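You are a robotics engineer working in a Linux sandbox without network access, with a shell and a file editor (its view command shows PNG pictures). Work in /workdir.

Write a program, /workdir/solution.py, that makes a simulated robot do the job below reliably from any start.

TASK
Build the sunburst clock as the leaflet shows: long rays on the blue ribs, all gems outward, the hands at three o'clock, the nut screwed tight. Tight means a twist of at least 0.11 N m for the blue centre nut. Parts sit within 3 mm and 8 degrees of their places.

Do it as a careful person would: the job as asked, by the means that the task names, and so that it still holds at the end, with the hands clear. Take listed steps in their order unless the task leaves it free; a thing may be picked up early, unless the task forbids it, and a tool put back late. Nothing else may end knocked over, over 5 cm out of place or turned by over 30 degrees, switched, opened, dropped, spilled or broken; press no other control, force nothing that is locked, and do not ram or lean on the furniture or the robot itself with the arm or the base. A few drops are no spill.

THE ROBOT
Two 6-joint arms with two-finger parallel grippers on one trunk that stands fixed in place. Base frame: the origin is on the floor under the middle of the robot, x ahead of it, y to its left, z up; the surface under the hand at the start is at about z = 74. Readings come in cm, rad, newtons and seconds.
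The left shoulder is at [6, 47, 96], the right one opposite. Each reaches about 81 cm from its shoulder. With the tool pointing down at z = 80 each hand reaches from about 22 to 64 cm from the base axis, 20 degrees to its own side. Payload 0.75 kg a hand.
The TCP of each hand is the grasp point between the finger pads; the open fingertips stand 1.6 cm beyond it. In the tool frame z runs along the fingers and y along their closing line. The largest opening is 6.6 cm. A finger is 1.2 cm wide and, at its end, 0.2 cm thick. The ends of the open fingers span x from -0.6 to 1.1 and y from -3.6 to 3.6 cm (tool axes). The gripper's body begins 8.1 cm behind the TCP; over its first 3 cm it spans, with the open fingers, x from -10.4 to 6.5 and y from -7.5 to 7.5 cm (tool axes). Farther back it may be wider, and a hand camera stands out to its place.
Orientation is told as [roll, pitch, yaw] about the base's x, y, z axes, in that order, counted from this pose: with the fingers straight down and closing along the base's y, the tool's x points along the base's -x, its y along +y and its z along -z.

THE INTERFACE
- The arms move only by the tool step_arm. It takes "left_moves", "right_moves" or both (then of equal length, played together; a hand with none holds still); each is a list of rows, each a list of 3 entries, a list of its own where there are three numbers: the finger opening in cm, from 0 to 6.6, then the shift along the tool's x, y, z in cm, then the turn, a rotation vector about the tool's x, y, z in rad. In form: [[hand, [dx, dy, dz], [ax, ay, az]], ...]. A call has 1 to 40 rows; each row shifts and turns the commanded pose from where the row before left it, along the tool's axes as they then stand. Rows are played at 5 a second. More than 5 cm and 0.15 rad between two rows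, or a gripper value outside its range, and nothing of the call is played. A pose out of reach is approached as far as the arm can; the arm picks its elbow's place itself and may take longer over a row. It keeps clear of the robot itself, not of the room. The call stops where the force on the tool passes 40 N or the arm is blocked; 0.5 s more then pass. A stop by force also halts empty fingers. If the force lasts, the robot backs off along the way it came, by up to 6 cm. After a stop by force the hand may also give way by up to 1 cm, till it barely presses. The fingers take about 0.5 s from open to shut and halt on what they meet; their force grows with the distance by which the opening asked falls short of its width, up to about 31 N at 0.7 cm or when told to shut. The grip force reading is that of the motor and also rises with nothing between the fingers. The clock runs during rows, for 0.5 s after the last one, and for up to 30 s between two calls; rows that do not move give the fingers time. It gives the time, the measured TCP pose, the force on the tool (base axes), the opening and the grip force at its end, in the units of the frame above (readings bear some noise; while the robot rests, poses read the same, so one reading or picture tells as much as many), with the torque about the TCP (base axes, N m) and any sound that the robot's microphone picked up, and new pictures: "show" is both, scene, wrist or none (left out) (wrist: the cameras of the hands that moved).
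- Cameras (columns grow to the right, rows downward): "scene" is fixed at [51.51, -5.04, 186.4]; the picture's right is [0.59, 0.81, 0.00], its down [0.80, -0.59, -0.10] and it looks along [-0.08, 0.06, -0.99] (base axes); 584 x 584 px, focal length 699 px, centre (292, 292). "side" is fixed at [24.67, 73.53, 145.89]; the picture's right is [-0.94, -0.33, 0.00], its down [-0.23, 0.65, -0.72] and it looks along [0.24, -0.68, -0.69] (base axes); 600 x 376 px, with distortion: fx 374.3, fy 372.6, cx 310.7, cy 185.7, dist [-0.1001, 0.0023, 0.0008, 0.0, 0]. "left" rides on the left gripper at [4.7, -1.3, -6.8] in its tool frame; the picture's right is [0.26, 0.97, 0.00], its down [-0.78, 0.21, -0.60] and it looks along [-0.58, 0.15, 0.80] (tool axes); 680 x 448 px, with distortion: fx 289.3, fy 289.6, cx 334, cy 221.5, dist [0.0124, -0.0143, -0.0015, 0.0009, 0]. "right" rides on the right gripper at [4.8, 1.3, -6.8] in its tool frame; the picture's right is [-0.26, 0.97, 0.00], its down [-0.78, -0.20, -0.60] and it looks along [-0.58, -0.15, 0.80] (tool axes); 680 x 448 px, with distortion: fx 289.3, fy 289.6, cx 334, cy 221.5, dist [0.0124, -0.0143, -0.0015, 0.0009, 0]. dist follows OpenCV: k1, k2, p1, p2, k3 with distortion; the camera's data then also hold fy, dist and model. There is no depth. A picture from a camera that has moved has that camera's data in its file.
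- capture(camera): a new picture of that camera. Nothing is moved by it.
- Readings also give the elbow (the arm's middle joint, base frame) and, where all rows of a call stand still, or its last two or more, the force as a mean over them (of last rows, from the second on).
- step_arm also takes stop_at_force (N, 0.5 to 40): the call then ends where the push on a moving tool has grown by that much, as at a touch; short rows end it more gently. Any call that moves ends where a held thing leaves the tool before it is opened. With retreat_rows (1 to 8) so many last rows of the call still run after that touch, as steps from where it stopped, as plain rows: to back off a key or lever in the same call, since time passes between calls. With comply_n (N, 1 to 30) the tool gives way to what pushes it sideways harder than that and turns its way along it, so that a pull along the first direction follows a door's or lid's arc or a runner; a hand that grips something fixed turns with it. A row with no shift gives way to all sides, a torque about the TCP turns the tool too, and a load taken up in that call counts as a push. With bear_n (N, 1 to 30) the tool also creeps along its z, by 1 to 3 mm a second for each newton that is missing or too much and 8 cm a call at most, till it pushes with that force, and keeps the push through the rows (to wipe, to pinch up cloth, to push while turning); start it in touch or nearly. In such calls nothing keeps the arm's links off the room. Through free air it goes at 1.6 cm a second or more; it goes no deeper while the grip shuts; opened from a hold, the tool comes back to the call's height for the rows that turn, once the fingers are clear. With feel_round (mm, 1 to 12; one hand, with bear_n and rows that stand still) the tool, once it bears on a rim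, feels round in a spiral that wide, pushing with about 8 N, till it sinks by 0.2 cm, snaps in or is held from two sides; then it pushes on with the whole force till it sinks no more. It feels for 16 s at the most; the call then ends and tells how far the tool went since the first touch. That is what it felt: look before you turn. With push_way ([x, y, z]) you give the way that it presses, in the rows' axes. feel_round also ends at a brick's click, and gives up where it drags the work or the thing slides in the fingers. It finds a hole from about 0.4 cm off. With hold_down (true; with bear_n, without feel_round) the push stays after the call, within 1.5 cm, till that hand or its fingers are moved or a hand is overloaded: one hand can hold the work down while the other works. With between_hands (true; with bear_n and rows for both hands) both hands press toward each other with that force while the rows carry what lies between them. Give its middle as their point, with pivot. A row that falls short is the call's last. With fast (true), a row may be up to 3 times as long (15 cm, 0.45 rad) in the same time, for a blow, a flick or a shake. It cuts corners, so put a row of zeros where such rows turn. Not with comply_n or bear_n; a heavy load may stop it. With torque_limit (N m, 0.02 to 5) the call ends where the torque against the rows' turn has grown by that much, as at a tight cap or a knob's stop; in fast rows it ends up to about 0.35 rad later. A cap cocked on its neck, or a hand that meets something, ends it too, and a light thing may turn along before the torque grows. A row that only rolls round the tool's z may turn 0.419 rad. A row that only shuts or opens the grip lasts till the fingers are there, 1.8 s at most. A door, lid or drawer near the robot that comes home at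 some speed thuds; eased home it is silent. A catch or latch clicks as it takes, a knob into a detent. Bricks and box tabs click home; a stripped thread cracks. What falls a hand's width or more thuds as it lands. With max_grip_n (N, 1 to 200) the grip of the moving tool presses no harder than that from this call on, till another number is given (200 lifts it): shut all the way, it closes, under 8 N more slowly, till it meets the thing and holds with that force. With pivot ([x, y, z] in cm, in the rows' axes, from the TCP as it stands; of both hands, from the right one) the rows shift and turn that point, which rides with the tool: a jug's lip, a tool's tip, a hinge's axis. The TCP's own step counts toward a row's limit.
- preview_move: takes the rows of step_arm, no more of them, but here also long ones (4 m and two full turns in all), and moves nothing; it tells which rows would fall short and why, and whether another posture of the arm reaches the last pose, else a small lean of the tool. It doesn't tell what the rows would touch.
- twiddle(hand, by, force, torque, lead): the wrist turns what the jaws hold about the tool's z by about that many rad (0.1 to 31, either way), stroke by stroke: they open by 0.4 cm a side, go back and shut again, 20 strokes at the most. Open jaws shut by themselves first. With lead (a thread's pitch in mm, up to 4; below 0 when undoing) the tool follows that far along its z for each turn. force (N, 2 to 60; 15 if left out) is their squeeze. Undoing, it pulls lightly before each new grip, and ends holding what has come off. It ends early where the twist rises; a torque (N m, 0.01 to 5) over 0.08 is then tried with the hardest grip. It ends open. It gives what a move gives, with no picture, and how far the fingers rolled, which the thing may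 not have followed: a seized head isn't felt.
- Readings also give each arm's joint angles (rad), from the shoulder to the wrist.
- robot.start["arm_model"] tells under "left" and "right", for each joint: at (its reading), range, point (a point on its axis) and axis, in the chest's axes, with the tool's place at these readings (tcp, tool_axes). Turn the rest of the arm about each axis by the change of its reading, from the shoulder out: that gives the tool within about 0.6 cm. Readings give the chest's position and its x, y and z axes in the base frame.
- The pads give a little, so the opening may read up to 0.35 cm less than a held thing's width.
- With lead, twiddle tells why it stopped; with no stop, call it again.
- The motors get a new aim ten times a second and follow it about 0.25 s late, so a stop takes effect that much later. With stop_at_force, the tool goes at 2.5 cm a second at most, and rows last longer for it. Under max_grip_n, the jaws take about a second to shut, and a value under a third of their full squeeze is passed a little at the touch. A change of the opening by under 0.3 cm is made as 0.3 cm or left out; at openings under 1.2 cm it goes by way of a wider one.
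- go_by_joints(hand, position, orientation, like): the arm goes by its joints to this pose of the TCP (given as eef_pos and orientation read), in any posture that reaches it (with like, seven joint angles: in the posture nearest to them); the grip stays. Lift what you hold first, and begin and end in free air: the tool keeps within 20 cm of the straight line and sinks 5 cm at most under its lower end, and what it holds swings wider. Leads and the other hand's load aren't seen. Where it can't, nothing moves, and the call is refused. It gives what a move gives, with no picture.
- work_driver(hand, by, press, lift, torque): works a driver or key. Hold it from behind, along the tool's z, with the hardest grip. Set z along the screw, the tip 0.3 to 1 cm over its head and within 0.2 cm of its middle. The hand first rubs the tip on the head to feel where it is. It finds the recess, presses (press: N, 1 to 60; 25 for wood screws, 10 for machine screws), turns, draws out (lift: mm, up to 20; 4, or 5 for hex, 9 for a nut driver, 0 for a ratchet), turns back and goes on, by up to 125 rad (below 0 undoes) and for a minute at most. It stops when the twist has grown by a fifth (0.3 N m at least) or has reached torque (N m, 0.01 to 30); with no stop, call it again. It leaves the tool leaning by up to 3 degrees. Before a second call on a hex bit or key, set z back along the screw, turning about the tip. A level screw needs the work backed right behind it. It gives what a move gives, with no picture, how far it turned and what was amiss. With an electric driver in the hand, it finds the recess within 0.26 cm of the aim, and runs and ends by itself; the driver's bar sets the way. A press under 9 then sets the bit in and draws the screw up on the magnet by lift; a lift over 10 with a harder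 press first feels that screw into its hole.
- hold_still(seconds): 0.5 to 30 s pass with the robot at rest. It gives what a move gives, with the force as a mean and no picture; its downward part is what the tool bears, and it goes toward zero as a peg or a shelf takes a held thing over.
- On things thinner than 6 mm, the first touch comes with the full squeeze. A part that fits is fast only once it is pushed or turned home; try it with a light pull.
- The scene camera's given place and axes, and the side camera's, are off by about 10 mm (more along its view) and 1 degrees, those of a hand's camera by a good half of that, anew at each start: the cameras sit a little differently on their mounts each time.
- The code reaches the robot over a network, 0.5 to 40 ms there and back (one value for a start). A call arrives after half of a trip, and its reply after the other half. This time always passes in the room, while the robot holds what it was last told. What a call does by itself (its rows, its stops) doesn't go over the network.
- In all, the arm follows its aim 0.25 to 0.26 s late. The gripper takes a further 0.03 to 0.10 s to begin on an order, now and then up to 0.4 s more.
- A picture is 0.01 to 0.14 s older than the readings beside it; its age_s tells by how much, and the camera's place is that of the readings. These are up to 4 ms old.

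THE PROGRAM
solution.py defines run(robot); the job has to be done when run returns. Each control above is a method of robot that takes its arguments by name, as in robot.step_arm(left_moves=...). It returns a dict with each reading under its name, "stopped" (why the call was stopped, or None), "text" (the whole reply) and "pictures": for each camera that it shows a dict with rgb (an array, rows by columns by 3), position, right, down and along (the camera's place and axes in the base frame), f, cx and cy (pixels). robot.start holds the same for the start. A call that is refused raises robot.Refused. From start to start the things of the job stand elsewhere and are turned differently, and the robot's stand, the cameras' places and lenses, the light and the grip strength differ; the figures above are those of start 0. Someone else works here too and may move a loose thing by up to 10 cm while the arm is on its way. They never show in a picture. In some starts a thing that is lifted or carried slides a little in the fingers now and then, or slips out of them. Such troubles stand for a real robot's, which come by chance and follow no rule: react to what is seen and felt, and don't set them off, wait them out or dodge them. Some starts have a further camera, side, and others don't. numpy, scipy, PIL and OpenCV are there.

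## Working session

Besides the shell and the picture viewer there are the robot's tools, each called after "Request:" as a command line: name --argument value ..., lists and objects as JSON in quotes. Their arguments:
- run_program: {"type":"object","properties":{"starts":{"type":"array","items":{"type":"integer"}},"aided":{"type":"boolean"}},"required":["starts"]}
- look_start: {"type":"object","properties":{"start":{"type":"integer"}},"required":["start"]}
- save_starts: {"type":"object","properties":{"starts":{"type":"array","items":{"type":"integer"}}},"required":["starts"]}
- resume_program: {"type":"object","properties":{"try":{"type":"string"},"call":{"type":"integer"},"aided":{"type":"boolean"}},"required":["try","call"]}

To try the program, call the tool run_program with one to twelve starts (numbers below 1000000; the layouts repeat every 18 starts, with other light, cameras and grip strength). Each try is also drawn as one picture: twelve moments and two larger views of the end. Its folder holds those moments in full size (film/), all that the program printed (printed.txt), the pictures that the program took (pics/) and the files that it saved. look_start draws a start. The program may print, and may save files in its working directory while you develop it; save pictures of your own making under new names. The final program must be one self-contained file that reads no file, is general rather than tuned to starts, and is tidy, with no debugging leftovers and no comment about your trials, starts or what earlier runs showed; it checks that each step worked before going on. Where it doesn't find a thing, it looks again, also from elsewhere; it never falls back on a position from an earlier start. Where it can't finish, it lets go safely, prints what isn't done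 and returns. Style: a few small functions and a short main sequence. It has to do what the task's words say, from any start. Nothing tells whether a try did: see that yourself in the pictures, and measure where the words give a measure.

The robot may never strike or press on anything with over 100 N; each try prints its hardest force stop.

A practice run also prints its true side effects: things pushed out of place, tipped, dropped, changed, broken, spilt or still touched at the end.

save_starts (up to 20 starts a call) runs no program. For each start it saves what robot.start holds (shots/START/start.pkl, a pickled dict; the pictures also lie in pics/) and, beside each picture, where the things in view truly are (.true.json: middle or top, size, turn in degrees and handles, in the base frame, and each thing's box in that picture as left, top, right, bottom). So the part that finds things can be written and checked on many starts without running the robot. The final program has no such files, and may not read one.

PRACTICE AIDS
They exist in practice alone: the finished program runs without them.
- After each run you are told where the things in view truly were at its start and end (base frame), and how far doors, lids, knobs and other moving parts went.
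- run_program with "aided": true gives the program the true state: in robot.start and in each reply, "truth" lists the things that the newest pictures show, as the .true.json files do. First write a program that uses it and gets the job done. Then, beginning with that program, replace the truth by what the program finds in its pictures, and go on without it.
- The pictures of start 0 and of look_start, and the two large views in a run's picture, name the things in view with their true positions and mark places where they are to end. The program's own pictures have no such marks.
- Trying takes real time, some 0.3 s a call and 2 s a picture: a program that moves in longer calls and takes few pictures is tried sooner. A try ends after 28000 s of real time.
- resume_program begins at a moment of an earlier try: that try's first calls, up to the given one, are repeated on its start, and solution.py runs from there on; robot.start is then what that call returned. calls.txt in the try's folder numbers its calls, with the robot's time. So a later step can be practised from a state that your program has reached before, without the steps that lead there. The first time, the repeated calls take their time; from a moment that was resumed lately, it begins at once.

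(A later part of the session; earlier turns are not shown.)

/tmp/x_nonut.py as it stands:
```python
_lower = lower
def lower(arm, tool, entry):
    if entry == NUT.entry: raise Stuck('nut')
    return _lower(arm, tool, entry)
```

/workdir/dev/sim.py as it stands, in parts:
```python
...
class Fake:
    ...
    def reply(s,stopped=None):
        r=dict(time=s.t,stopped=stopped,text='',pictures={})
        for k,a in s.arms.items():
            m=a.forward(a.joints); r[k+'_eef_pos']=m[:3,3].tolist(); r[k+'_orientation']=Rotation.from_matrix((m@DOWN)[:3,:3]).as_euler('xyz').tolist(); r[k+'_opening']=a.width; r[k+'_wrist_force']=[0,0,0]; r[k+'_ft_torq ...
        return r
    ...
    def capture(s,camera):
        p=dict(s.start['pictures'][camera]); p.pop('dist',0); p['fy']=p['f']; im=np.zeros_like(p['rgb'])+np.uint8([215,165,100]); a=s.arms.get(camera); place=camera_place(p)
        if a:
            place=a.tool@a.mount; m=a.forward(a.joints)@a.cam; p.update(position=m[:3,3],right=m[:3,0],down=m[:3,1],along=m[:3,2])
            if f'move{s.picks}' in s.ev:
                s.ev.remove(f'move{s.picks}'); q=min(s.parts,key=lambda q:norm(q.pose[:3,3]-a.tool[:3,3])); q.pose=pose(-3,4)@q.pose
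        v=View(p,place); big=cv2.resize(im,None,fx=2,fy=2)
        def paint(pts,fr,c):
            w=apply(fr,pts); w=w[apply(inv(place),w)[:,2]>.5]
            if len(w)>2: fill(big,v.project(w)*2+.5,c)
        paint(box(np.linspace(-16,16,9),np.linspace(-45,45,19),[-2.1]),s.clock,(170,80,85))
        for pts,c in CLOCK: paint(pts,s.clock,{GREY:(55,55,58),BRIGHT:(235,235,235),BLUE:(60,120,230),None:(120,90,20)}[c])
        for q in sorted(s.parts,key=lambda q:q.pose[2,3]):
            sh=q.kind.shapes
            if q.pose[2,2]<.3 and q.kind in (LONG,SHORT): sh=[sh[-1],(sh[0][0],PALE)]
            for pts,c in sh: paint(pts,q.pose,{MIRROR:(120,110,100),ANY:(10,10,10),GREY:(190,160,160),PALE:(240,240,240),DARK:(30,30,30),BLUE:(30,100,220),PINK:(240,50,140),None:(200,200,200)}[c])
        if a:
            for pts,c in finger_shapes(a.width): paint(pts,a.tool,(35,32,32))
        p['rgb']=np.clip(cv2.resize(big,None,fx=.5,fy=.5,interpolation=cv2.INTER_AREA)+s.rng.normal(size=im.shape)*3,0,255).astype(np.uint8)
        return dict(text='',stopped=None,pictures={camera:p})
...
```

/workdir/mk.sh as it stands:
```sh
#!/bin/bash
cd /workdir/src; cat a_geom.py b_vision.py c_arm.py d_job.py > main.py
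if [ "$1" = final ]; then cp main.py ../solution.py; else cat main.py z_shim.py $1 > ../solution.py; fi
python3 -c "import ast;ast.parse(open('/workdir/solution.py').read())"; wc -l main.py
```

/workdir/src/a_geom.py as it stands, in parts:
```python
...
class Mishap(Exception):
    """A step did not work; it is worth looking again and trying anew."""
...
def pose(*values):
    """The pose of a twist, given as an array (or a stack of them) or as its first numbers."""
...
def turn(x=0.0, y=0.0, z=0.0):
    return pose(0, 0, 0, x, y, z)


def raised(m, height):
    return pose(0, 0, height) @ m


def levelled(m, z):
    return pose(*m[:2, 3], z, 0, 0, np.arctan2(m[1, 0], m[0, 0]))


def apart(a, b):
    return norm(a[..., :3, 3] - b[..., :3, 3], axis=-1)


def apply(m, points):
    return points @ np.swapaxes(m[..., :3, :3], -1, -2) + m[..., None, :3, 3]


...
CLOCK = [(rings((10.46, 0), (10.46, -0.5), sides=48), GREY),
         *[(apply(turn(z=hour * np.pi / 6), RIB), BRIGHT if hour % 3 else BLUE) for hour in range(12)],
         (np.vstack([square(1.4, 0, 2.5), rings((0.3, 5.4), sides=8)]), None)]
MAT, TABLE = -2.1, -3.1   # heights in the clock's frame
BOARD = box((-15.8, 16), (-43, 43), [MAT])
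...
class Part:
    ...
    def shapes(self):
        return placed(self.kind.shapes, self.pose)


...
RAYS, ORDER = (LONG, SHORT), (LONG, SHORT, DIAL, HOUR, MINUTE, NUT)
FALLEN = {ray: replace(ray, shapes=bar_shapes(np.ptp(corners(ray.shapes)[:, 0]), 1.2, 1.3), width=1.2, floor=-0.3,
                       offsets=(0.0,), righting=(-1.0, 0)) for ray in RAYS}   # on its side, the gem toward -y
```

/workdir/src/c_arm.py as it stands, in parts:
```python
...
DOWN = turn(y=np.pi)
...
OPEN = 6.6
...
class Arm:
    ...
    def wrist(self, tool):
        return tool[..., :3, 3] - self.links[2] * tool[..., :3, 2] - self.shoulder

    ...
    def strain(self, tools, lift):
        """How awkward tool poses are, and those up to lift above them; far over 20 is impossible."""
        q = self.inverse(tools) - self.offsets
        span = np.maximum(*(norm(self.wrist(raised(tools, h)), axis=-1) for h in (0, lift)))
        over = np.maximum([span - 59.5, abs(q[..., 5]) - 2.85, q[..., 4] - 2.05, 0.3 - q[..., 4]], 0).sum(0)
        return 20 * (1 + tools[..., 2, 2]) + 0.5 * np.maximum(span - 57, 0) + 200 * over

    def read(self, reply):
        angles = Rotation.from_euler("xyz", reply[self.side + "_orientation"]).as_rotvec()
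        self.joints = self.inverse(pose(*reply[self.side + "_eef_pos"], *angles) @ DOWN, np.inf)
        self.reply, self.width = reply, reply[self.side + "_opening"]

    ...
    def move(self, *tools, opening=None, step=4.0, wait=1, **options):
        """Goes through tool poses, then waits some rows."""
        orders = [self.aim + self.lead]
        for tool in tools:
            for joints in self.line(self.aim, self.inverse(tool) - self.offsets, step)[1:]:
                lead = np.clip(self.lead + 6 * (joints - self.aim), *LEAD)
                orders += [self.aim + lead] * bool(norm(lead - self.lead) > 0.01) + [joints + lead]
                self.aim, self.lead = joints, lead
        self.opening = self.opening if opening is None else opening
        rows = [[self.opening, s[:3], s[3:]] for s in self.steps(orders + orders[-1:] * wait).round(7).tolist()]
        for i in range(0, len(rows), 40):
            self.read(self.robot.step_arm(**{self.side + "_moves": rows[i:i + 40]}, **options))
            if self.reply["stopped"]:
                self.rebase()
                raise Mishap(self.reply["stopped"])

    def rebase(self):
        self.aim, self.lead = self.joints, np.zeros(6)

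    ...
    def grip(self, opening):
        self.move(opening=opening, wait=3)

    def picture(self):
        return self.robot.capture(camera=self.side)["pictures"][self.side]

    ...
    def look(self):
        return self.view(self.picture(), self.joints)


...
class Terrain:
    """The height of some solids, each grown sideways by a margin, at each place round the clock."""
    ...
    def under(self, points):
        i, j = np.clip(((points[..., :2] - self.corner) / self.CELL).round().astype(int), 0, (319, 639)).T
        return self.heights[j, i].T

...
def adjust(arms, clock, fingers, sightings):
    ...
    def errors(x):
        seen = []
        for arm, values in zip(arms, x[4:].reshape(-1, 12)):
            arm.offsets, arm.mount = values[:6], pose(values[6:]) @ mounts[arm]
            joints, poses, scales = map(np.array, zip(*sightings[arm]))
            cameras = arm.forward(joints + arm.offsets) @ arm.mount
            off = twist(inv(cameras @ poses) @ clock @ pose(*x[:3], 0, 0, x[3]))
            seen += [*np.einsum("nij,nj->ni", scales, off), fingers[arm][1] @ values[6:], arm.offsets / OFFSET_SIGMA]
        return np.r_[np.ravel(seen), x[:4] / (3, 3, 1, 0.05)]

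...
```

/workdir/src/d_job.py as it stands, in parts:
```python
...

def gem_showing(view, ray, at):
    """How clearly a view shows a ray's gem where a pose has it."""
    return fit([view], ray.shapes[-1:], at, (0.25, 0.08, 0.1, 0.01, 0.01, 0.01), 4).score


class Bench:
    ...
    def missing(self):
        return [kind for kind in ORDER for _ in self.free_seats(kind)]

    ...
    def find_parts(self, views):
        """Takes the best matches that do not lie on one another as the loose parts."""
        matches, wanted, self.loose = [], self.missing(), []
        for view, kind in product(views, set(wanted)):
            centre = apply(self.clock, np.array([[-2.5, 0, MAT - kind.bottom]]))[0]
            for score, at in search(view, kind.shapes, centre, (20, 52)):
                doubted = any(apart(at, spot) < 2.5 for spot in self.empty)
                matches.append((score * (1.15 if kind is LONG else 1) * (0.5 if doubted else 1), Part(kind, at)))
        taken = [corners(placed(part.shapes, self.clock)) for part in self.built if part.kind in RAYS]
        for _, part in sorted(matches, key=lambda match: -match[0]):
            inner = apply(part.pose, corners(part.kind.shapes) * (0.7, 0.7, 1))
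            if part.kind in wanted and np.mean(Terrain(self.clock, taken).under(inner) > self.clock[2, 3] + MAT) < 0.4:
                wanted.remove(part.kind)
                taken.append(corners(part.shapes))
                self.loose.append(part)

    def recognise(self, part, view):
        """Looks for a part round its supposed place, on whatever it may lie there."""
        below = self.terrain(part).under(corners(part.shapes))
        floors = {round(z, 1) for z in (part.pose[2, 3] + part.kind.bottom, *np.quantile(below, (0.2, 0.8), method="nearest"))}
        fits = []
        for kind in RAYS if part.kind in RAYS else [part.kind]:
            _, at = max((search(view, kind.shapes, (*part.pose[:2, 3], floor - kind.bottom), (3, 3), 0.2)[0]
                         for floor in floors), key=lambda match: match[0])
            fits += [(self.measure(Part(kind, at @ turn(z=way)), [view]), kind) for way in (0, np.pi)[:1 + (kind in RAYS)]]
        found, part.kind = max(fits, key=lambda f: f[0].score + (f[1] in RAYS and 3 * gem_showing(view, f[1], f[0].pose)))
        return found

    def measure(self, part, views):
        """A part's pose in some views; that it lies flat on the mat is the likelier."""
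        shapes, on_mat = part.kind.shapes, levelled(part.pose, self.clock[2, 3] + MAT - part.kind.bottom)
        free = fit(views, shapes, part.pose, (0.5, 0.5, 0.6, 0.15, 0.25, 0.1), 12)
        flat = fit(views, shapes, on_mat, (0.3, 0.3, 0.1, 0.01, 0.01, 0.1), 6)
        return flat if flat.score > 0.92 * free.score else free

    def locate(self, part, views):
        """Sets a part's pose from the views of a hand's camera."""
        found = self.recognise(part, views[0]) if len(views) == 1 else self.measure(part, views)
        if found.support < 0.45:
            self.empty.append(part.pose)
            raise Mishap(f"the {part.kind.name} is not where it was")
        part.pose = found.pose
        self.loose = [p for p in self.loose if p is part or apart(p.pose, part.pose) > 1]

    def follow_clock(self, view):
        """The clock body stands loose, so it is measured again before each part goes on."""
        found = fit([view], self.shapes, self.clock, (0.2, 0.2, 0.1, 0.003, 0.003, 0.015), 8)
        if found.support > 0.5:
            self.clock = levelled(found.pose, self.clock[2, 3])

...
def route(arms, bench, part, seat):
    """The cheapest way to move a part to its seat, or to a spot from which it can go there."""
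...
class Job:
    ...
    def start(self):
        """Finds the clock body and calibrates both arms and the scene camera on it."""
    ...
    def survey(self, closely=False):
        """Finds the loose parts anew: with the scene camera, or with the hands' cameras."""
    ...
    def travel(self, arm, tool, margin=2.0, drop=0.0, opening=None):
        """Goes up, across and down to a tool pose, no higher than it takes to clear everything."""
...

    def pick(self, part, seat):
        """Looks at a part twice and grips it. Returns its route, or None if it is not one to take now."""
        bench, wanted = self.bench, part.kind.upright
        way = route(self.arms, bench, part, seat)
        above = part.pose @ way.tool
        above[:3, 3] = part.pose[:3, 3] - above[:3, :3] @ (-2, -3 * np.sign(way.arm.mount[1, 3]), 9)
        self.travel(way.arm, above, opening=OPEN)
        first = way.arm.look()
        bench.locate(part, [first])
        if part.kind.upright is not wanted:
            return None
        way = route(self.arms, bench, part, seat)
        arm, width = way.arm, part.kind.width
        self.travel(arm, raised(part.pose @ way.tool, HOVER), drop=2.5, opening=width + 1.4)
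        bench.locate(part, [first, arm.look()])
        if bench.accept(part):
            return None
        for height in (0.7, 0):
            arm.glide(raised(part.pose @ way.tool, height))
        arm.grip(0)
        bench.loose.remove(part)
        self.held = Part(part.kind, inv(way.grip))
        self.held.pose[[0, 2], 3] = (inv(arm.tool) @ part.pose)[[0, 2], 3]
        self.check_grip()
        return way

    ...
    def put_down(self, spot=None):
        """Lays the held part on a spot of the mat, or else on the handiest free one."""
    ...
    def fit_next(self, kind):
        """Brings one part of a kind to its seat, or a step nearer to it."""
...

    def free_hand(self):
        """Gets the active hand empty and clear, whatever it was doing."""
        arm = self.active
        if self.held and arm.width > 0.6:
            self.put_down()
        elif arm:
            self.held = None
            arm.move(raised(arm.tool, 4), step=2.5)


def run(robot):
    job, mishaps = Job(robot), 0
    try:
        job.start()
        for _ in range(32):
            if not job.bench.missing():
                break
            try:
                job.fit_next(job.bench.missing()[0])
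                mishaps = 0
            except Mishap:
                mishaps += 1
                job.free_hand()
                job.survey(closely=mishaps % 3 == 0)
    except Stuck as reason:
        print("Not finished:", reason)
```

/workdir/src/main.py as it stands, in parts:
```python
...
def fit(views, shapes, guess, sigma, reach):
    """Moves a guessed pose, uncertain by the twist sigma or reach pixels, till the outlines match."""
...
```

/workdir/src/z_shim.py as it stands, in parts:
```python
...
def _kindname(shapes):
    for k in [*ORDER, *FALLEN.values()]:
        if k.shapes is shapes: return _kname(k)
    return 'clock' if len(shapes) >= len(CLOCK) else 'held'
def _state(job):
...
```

```bash
cd /workdir/src; python3 - <<'EOF'
s=open('a_geom.py').read()
s=s.replace("righting=(-1.0, 0))","righting=(-0.95, 0))")
open('a_geom.py','w').write(s)
s=open('c_arm.py').read()
s=s.replace('''        over = np.maximum([span - 59.5, abs(q[..., 5]) - 2.85, q[..., 4] - 2.05, 0.3 - q[..., 4]], 0).sum(0)
''','''        from_trunk = norm((self.wrist(tools) + self.shoulder)[..., :2], axis=-1)
        over = np.maximum([span - 59.5, 28 - from_trunk, abs(q[..., 5]) - 2.85, q[..., 4] - 2.05, 0.3 - q[..., 4]], 0).sum(0)
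''')
s=s.replace('''                raise Mishap(self.reply["stopped"])
''','''                raise Mishap(self.reply["stopped"])
        if "out of reach" in self.reply["text"]:
            self.rebase()
''')
s=s.replace("x[:4] / (3, 3, 1, 0.05)","x[:4] / (3, 3, 0.25, 0.05)")
open('c_arm.py','w').write(s)
s=open('d_job.py').read()
a=s.index('    def measure('); b=s.index('    def follow_clock(')
s=s[:a]+'''    def measure(self, part, views):
        """A part's pose in some views; that it lies flat on the mat or the table is the likelier."""
        kind = part.kind
        rest = Terrain(self.clock, [apply(self.clock, BOARD)]).under(part.pose[:3, 3]) - kind.bottom
        flat = fit(views, kind.shapes, levelled(part.pose, rest), (0.3, 0.3, 0.1, 0.01, 0.01, 0.1), 6)
        free = fit(views, kind.shapes, part.pose, (0.5, 0.5, 0.6, 0.15, 0.25, 0.1), 12)
        return free if free.score > 1.08 * flat.score + 3 and free.pose[2, 3] > rest - 0.6 else flat

    def locate(self, part, views):
        """Sets a part's pose from the views of a hand's camera."""
        found = self.recognise(part, views[0]) if len(views) == 1 else self.measure(part, views)
        if found.support < (0.45 if part.kind is part.kind.upright else 0.7):
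            self.empty.append(part.pose)
            raise Mishap(f"the {part.kind.name} is not where it was")
        part.pose = found.pose
        self.loose = [p for p in self.loose if p is part or apart(p.pose, part.pose) > 1]

'''+s[b:]
s=s.replace("for kind in RAYS if part.kind in RAYS else [part.kind]:","for kind in RAYS if part.kind.upright in RAYS else [part.kind]:")
s=s.replace("[[-2.5, 0, MAT - kind.bottom]]","[[-3.5, 0, MAT - kind.bottom]]").replace("centre, (20, 52))","centre, (18.5, 52))")
a=s.index('    def pick('); b=s.index('        way = route(self.arms, bench, part, seat)\n        arm, width')
s=s[:a]+'''    def find(self, part, seat):
        """Looks at a part from above till it is well in the picture. Returns the views."""
        for _ in range(3):
            way, supposed = route(self.arms, self.bench, part, seat), replace(part)
            above = part.pose @ way.tool
            above[:3, 3] = part.pose[:3, 3] - above[:3, :3] @ (-2.3, -3 * np.sign(way.arm.mount[1, 3]), 9.5)
            self.travel(way.arm, above, opening=OPEN)
            view = way.arm.look()
            self.bench.locate(part, [view])
            if part.kind is supposed.kind.upright and apart(part.pose, supposed.pose) < 1.8:
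                break
        if part.kind in RAYS and gem_showing(view, part.kind, part.pose) < GEM_SEEN:
            return [view, self.find_top(part)]
        return [view]

    def find_top(self, part):
        """Looks at a fallen ray from one side to learn which way its top faces. Returns the view."""
        sides = levelled(part.pose, part.pose[2, 3]) @ np.array([turn(), turn(z=np.pi)])
        tools = sides @ turn(z=np.pi / 2) @ turn(y=-0.25) @ DOWN @ pose(3, 0, -10)
        costs = np.array([arm.strain(tools, 0) for arm in self.arms])
        i, j = np.unravel_index(costs.argmin(), costs.shape)
        self.travel(self.arms[i], tools[j], opening=OPEN)
        view = self.arms[i].look()
        facing = max(gem_showing(view, part.kind, sides[j] @ turn(x=np.pi / 2) @ turn(z=end)) for end in (0, np.pi))
        part.kind, part.pose = FALLEN[part.kind], sides[j if facing > GEM_SEEN else 1 - j]
        return view

    def pick(self, part, seat):
        """Looks at a part twice and grips it. Returns its route, or None if it is not one to take now."""
        bench, wanted = self.bench, part.kind.upright
        views = self.find(part, seat)
        if part.kind.upright is not wanted:
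            return None
'''+s[b:]
s=s.replace("bench.locate(part, [first, arm.look()])","bench.locate(part, views[:1] + [arm.look()])")
s=s.replace('''def gem_showing(''','''GEM_SEEN = 10


def gem_showing(''')
a=s.index('    def free_hand(')
s=s[:a]+'''    def free_hand(self):
        """Gets the active hand empty and clear, whatever it was doing."""
        arm = self.active
        if self.held and abs(arm.width - self.held.kind.width) < 0.4:
            self.put_down()
        elif arm:
            self.held = None
            arm.grip(min(arm.width + 1, OPEN))
            arm.move(raised(arm.tool, 4), step=2.5)


def run(robot):
    job, mishaps = Job(robot), 0
    try:
        job.start()
        for _ in range(32):
            if not job.bench.missing():
                break
            try:
                if mishaps:
                    job.free_hand()
                    job.survey(closely=mishaps % 3 == 0)
                job.fit_next(job.bench.missing()[0])
                mishaps = 0
            except Mishap:
                mishaps += 1
    except Stuck as reason:
        print("Not finished:", reason)
'''
open('d_job.py','w').write(s)
s=open('z_shim.py').read()
s=s.replace("return 'clock' if len(shapes) >= len(CLOCK) else 'held'","return 'clock' if len(shapes) >= len(CLOCK) else 'gem' if len(shapes) == 1 and len(shapes[0][0]) == 24 else 'held'")
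open('z_shim.py','w').write(s)
EOF
cd ..; ./mk.sh /tmp/x_nonut.py; cd dev; sed -i 's/GREY:(190,160,160),PALE/GREY:(190,160,160),PALE/; s/None:(200,200,200)}/None:(170,120,120)}/' sim.py; timeout 500 python3 sim.py 7;  grep -v "fit \|glide\|stage\|grip [0-9]\|route" /tmp/sim7/trace.txt | cut -c1-150 | head -120
```

```text
986 main.py
cpu 114 sim 564.399999999993 calls 275
seated 3 picks 8
[32 65s] adjust [43.61 -6.28 77.15  0.    0.    0.05] (array([ 0.01,  0.14, -0.17, -1.83, -0.89, -2.07]), array([ 4.67, -1.32, -7.22])) (array([ 0.12,
[32 65s] adjust [43.6  -6.29 77.15  0.    0.    0.06] (array([ 0.01,  0.14, -0.16, -1.84, -0.9 , -2.07]), array([ 4.68, -1.32, -7.22])) (array([ 0.12,
[32 65s] parts 0 built dial(53.1,-28.8,-100) nut(42.3,26.5,10) long ray(50.3,15.2,-175) long ray(53.6,18.5,0) hour hand(47.8,-48.3,-165) long ray(53.6
[32 65s] NEXT long ray
[35 78s]    located long ray [53.79 18.49 75.66  0.2  -0.02 -0.  ] tilt 0
[37 80s]    located long ray [53.79 18.5  75.64  0.14  0.1   0.01] tilt 0
[45 93s]    lower 0.30 span 57.4
[48 96s] BUILT long ray 1
[48 96s] NEXT long ray
[50 104s]    located long ray [  50.41   15.21   75.62   -0.13    0.02 -177.06] tilt 0
[52 106s]    located long ray [  50.41   15.21   75.63    0.12   -0.18 -176.97] tilt 0
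[60 118s]    lower 0.25 span 59.1
[63 120s] BUILT long ray 2
[63 120s] NEXT long ray
[65 127s]    located long ray [53.76 23.49 75.64 -0.09  0.08 -0.94] tilt 0
[67 129s]    located long ray [53.78 23.5  75.62  0.23  0.12 -0.91] tilt 0
[76 142s] PUT DOWN long ray [ 33.11 -18.3   75.63]
[76 142s] NEXT long ray
[79 154s]    located long ray [ 33.14 -18.4   75.62  -0.02  -0.   -60.  ] tilt 0
[81 156s]    located long ray [ 33.13 -18.39  75.63  -0.07   0.22 -60.11] tilt 0
[89 167s]    lower 0.29 span 50.0
[92 170s] BUILT long ray 3
[92 170s] NEXT long ray
[95 181s]    located long ray [ 53.29  38.81  74.62  -0.16   0.18 169.51] tilt 0
[99 190s]    located long ray~ [ 53.43  38.79  75.77   4.83   0.94 -10.62] tilt 5
[109 207s] PUT DOWN long ray [50.56 11.72 75.63]
[109 207s] NEXT long ray
[111 214s] MISHAP the long ray is not where it was
[115 222s] parts 3 built dial(53.1,-28.8,-100) nut(42.3,26.2,10) hour hand(47.8,-48.3,-165) minute hand(42.1,-43.3,0) short ray(33.3,10.2,-150) short 
[115 222s] NEXT long ray
[117 228s] MISHAP the long ray is not where it was
[121 236s] parts 3 built dial(53.1,-28.8,-100) nut(42.3,26.5,10) hour hand(47.8,-48.3,-165) minute hand(42.1,-43.3,0) short ray(33.3,10.2,-150) short 
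[121 236s] NEXT long ray
[123 241s]    located long ray [ 25.79 -25.93  74.68  -7.92 -28.69 -67.63] tilt 28
[127 249s] MISHAP the long ray is not where it was
[144 279s] parts 3 built dial(53.3,-29.0,-105) nut(42.3,26.7,25) hour hand(47.6,-48.5,-165) minute hand(42.1,-43.5,0) long ray(45.1,3.2,90) short ray(
[144 279s] NEXT long ray
[144 279s] MISHAP no hand can take the long ray from where it seems to lie
[148 285s] parts 3 built dial(53.1,-28.8,-100) nut(42.3,26.5,10) hour hand(47.8,-48.3,-165) minute hand(42.1,-43.3,0) short ray(33.3,10.2,-150) short 
[148 285s] NEXT long ray
[150 292s]    located long ray [50.82 12.12 75.75 -1.71  2.5  61.77] tilt 3
[152 299s]    located long ray [  50.29   11.01   76.13    0.01    2.47 -118.13] tilt 2
[156 307s]    located long ray~ [50.59 11.46 76.46 -2.09  8.77 62.28] tilt 9
[166 327s] PUT DOWN long ray [50.56 11.72 75.63]
[166 327s] NEXT long ray
[168 334s]    located long ray [51.41 13.13 76.31 -6.33 -1.41 67.34] tilt 6
[170 340s]    located long ray [ 51.42  12.23  75.46 -15.41  -6.9   67.14] tilt 16
[179 356s] PUT DOWN long ray [ 33.11 -18.31  75.63]
[179 356s] NEXT long ray
[182 368s]    located long ray [ 32.76 -17.24  76.26   6.36  -9.09 -60.37] tilt 11
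[186 376s]    located long ray~ [ 32.83 -17.09  75.72   0.1   -0.09 120.44] tilt 0
[195 389s] PUT DOWN long ray [ 33.11 -18.31  75.63]
[195 389s] NEXT long ray
[197 395s]    located long ray [ 33.35 -17.95  77.02  15.68  -1.32 118.44] tilt 13
[201 403s] MISHAP the long ray is not where it was
[205 412s] parts 3 built dial(53.1,-28.8,-100) nut(42.3,26.5,10) hour hand(47.8,-48.3,-165) minute hand(42.1,-43.3,0) short ray(33.3,10.2,-150) short 
[205 412s] NEXT long ray
[207 417s]    located short ray [ 34.75 -29.45  75.69   0.13   0.12 -97.06] tilt 0
[209 423s]    located short ray [ 34.71 -29.47  75.65  -0.04  -0.02 -96.68] tilt 0
[209 423s] NEXT long ray
[209 423s] MISHAP no long ray is to be seen
[213 429s] parts 3 built dial(53.1,-28.8,-100) nut(42.3,26.5,10) hour hand(47.8,-48.3,-165) minute hand(42.1,-43.3,0) short ray(33.3,10.2,-150) short 
[213 429s] NEXT long ray
[213 429s] MISHAP no hand can take the long ray from where it seems to lie
[214 429s] parts 3 built dial(53.1,-28.8,-100) nut(42.3,26.5,10) hour hand(47.8,-48.3,-165) minute hand(42.1,-43.3,0) short ray(33.3,10.2,-150) short 
[214 429s] NEXT long ray
[216 434s]    located short ray [ 35.   -29.1   76.51   5.87   2.38 -97.99] tilt 6
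[218 440s]    located short ray [ 34.71 -29.48  75.65   0.05   0.13 -96.88] tilt 0
[218 440s] NEXT long ray
[218 440s] MISHAP no long ray is to be seen
[222 447s] parts 3 built dial(53.1,-28.8,-100) nut(42.3,26.5,10) hour hand(47.8,-48.3,-165) minute hand(42.1,-43.3,0) short ray(33.3,10.2,-150) short 
[222 447s] NEXT long ray
[224 452s]    located short ray [ 34.75 -29.45  75.67   0.07   0.05 -96.94] tilt 0
[226 458s]    located short ray [ 34.71 -29.47  75.69   0.06  -0.15 -96.89] tilt 0
[226 458s] NEXT long ray
[226 458s] MISHAP no long ray is to be seen
[230 465s] parts 3 built dial(53.1,-28.8,-100) nut(42.3,26.5,10) hour hand(47.8,-48.3,-165) minute hand(42.1,-43.3,0) short ray(33.3,10.2,-150) short 
[230 465s] NEXT long ray
[232 470s]    located short ray [ 34.74 -29.46  75.66  -0.09   0.13 -97.  ] tilt 0
[234 476s]    located short ray [ 34.72 -29.46  75.63  -0.06   0.14 -96.92] tilt 0
[234 476s] NEXT long ray
[234 476s] MISHAP no long ray is to be seen
[238 482s] parts 3 built dial(53.1,-28.8,-100) nut(42.3,26.5,10) hour hand(47.8,-48.3,-165) minute hand(42.1,-43.3,0) short ray(33.3,10.2,-150) short 
[238 482s] NEXT long ray
[240 487s]    located short ray [ 34.75 -29.45  75.68  -0.07   0.12 -96.84] tilt 0
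[242 494s]    located short ray [ 34.72 -29.46  75.62  -0.05   0.03 -96.95] tilt 0
[242 494s] NEXT long ray
[242 494s] MISHAP no long ray is to be seen
[246 500s] parts 3 built dial(53.1,-28.8,-100) nut(42.3,26.5,10) hour hand(47.8,-48.3,-165) minute hand(42.1,-43.3,0) short ray(33.3,10.2,-150) short 
[246 500s] NEXT long ray
[248 505s]    located short ray [ 34.92 -29.18  76.32   3.78   3.77 -98.15] tilt 5
[250 511s]    located short ray [ 34.71 -29.48  75.64  -0.01  -0.05 -96.77] tilt 0
[250 511s] NEXT long ray
[250 511s] MISHAP no long ray is to be seen
[254 518s] parts 3 built dial(53.1,-28.8,-100) nut(42.3,26.5,10) hour hand(47.8,-48.3,-165) minute hand(42.1,-43.3,0) short ray(33.3,10.2,-150) short 
[254 518s] NEXT long ray
[256 523s]    located short ray [ 34.75 -29.46  75.67  -0.02   0.07 -96.9 ] tilt 0
[258 529s]    located short ray [ 34.72 -29.46  75.65  -0.1   -0.02 -96.94] tilt 0
[258 529s] NEXT long ray
[258 529s] MISHAP no long ray is to be seen
[262 535s] parts 3 built dial(53.1,-28.8,-100) nut(42.3,26.5,10) hour hand(47.8,-48.3,-165) minute hand(42.1,-43.3,0) short ray(33.3,10.2,-150) short 
[262 535s] NEXT long ray
[264 541s]    located short ray [ 34.76 -29.44  75.71   0.08   0.02 -97.09] tilt 0
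[266 547s]    located short ray [ 34.71 -29.47  75.64   0.06  -0.11 -96.81] tilt 0
[266 547s] NEXT long ray
[266 547s] MISHAP no long ray is to be seen
[270 553s] parts 3 built dial(53.1,-28.8,-100) nut(42.3,26.5,10) hour hand(47.8,-48.3,-165) minute hand(42.1,-43.3,0) short ray(33.3,10.2,-150) short 
[270 553s] NEXT long ray
[272 558s]    located short ray [ 34.75 -29.44  75.69   0.03   0.05 -96.98] tilt 0
[274 564s]    located short ray [ 34.72 -29.47  75.63   0.07  -0.05 -96.79] tilt 0
[274 564s] NEXT long ray
[274 564s] MISHAP no long ray is to be seen
```

```bash
cd /workdir; ls; wc -l src/*; cat mk.sh; cat src/a_geom.py
```

```text
dev
lst.py
mk.sh
pics
runs
shots
solution.py
src
src_old1
start0
   182 src/a_geom.py
   144 src/b_vision.py
   221 src/c_arm.py
   439 src/d_job.py
   986 src/main.py
    92 src/z_shim.py
  2064 total
#!/bin/bash
cd /workdir/src; cat a_geom.py b_vision.py c_arm.py d_job.py > main.py
if [ "$1" = final ]; then cp main.py ../solution.py; else cat main.py z_shim.py $1 > ../solution.py; fi
python3 -c "import ast;ast.parse(open('/workdir/solution.py').read())"; wc -l main.py
"""Builds the sunburst clock: long rays, short rays, dial, hour hand, minute hand, nut.

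The scene camera tells roughly where things lie. Each hand's camera is calibrated on the bare
clock body, then measures every part before it is gripped, in the grip, and on its seat.
Units are cm and rad; a pose is a 4x4 matrix, a twist a shift and a rotation vector.
"""
from dataclasses import dataclass, replace
from functools import cache
from itertools import count, product

import cv2
import numpy as np
from numpy.linalg import inv, norm
from scipy.optimize import least_squares, linear_sum_assignment
from scipy.spatial.transform import Rotation

random = np.random.default_rng(0)


class Mishap(Exception):
    """A step did not work; it is worth looking again and trying anew."""


class Stuck(Exception):
    """The job cannot go on."""


# ---------------------------------------------------------------- poses

def pose(*values):
    """The pose of a twist, given as an array (or a stack of them) or as its first numbers."""
    t = np.array(values[0] if np.ndim(values[0]) else (values + (0,) * 6)[:6], float)
    m = np.tile(np.eye(4), t.shape[:-1] + (1, 1))
    m[..., :3, :3] = Rotation.from_rotvec(t[..., 3:]).as_matrix()
    m[..., :3, 3] = t[..., :3]
    return m


def twist(m):
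    return np.concatenate([m[..., :3, 3], Rotation.from_matrix(m[..., :3, :3]).as_rotvec()], -1)


def turn(x=0.0, y=0.0, z=0.0):
    return pose(0, 0, 0, x, y, z)


def raised(m, height):
    return pose(0, 0, height) @ m


def levelled(m, z):
    return pose(*m[:2, 3], z, 0, 0, np.arctan2(m[1, 0], m[0, 0]))


def apart(a, b):
    return norm(a[..., :3, 3] - b[..., :3, 3], axis=-1)


def apply(m, points):
    return points @ np.swapaxes(m[..., :3, :3], -1, -2) + m[..., None, :3, 3]


# ---------------------------------------------------------------- what things look like
# A shape is a convex point set and the mix of red, green and blue in which it outshines what
# borders on it (None: it only hides; ANY: it just differs). Later shapes cover earlier ones.

PALE, GREY, BRIGHT = (-1, 1, 1), (-1.5, 1.5, 0), (0, 0, 1)
DARK, BLUE, PINK = (-1, 0, 0), (-1, 0, 1), (0.3, -1.3, 1)
MIRROR, ANY = (-0.8, 0, 0), (0, 0, 0)


def box(xs, ys, zs):
    return np.array(list(product(xs, ys, zs)), float)


def square(width, *zs):
    return box((-width / 2, width / 2), (-width / 2, width / 2), zs)


def rings(*radii_and_heights, sides=24, x=0.0):
    angles = np.arange(sides) * 2 * np.pi / sides
    return np.array([[x + r * np.cos(a), r * np.sin(a), z]
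                     for r, z in radii_and_heights for a in angles])


def placed(shapes, frame):
    return [(apply(frame, points), colour) for points, colour in shapes]


def corners(shapes):
    return np.vstack([points for points, _ in shapes])


def bar_shapes(length, width, height):
    ends, sides = (-length / 2, length / 2), (-width / 2, width / 2)
    return [(box(ends, sides, (-height / 2, height / 2)), None), (box(ends, sides, [height / 2]), PALE)]


def ray_shapes(length, tiles, gem_colour):
    starts = np.linspace(2.56 - length / 2, length / 2 - 2.43, tiles)
    return [*bar_shapes(length, 1.3, 1.16),
            *[(box((x, x + 0.9), (-0.45, 0.45), [0.63]), MIRROR) for x in starts],
            (rings((0.59, 0.63), (0.3, 0.92), sides=12, x=length / 2 - 0.72), gem_colour)]


def hand_shapes(length, hole, colour):
    faces = (0.05, 0.3)
    pointer = np.vstack([box([1], (-0.3, 0.3), faces), box([length - 1.2], (-0.46, 0.46), faces),
                         box([length], [0], faces)])
    return [(pointer, colour), (rings((1.1, 0), (1.1, 0.9)), colour), (square(hole, 0.9), ANY)]


def finger_shapes(opening):
    """The two fingers in the tool frame; only their tapered ends are known well."""
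    def cut(z):
        along = (1.6 - z) / 3.1
        return box((-0.16 - 1.075 * along, 0.83 + 0.628 * along),
                   opening / 2 + np.array([0.007 + 0.291 * along, 0.167 + 1.34 * along]), [z])
    return [(np.vstack([cut(low), cut(high)]) * [1, side, 1], colour)
            for low, high, colour in ((1.6, -1.5, DARK), (-1.4, -5.5, None)) for side in (-1, 1)]


RIB = np.vstack([box((5.0, 8.6), (-0.246, 0.246), (0, 0.56)), box((5.21, 8.39), (-0.03, 0.03), [0.78])])
CLOCK = [(rings((10.46, 0), (10.46, -0.5), sides=48), GREY),
         *[(apply(turn(z=hour * np.pi / 6), RIB), BRIGHT if hour % 3 else BLUE) for hour in range(12)],
         (np.vstack([square(1.4, 0, 2.5), rings((0.3, 5.4), sides=8)]), None)]
MAT, TABLE = -2.1, -3.1   # heights in the clock's frame
BOARD = box((-15.8, 16), (-43, 43), [MAT])
RIM_AND_LEAFLET = [box((16 + step, 40), (-60, 60), [MAT + 0.6 + 1.7 * max(step - 2, 0)]) for step in range(15)]


@dataclass(eq=False)
class Kind:
    """A kind of part. Its frame has x toward the gem, the 12 or the pointer, and z up."""
    name: str
    shapes: list
    width: float              # between the fingers
    floor: float              # height that the fingertips have to stay above
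    headings: tuple           # ways that the hand may face when it grips
    seats: list               # where it ends, in the clock's frame
    entry: float              # height over its seat at which it first meets the rib or the post
    offsets: tuple = (0.0,)   # places along x where it may be gripped
    rolls: tuple = (0.0,)     # how it may be rolled when it is met or seated, for some more reach
    upright: "Kind" = None    # what it is when it has not fallen over
    righting: tuple = (0.0, 0.0)   # the turn with which it is put down so that it comes upright

    def __post_init__(self):
        self.upright = self.upright or self
        self.bottom = corners(self.shapes)[:, 2].min()


@dataclass(eq=False)
class Part:
    kind: Kind
    pose: np.ndarray

    @property
    def shapes(self):
        return placed(self.kind.shapes, self.pose)


def ray_kind(name, length, tiles, gem_colour, hours):
    seats = [turn(z=hour * np.pi / 6) @ pose(4.2 + length / 2, 0, 0.58) for hour in hours]
    return Kind(name, ray_shapes(length, tiles, gem_colour), 1.3, -0.58, (0, np.pi), seats, 0.8,
                offsets=(-2.5, -1.5, -0.5, 0.5), rolls=(0, 0.1, -0.1))


ANY_WAY = tuple(np.radians(np.arange(0, 360, 15)))
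ALONG_POINTER = tuple(a for a in ANY_WAY if abs(np.cos(a)) > 0.7)
LONG = ray_kind("long ray", 9.8, 5, BLUE, (0, 3, 6, 9))
SHORT = ray_kind("short ray", 7.3, 3, DARK, (1, 2, 4, 5, 7, 8, 10, 11))
DIAL = Kind("dial", [(rings((6, 0), (6, 0.4)), PALE), (rings((0.3, 0.45), (0.15, 0.65), sides=8, x=5.5), PINK),
                     (rings((1.55, 1.5)), MIRROR), (square(1.5, 1.5), ANY)], 3.1, 0.5, ANY_WAY, [pose(0, 0, 1.2)], 4.2)
HOUR = Kind("hour hand", hand_shapes(3.6, 1.1, DARK), 2.2, 0, ALONG_POINTER, [pose(0, 0, 2.7, 0, 0, -np.pi / 2)], 2.7)
MINUTE = Kind("minute hand", hand_shapes(5.4, 0.8, PINK), 2.2, 0, ALONG_POINTER, [pose(0, 0, 3.6)], 1.8)
NUT = Kind("nut", [(rings((1.2, 0), (1.2, 1.6), (0.55, 2.2), sides=12), BLUE)], 2.35, 0, ANY_WAY[1::2],
           [pose(0, 0, 4.5)], 0.9)
RAYS, ORDER = (LONG, SHORT), (LONG, SHORT, DIAL, HOUR, MINUTE, NUT)
FALLEN = {ray: replace(ray, shapes=bar_shapes(np.ptp(corners(ray.shapes)[:, 0]), 1.2, 1.3), width=1.2, floor=-0.3,
                       offsets=(0.0,), righting=(-0.95, 0)) for ray in RAYS}   # on its side, the gem toward -y
```

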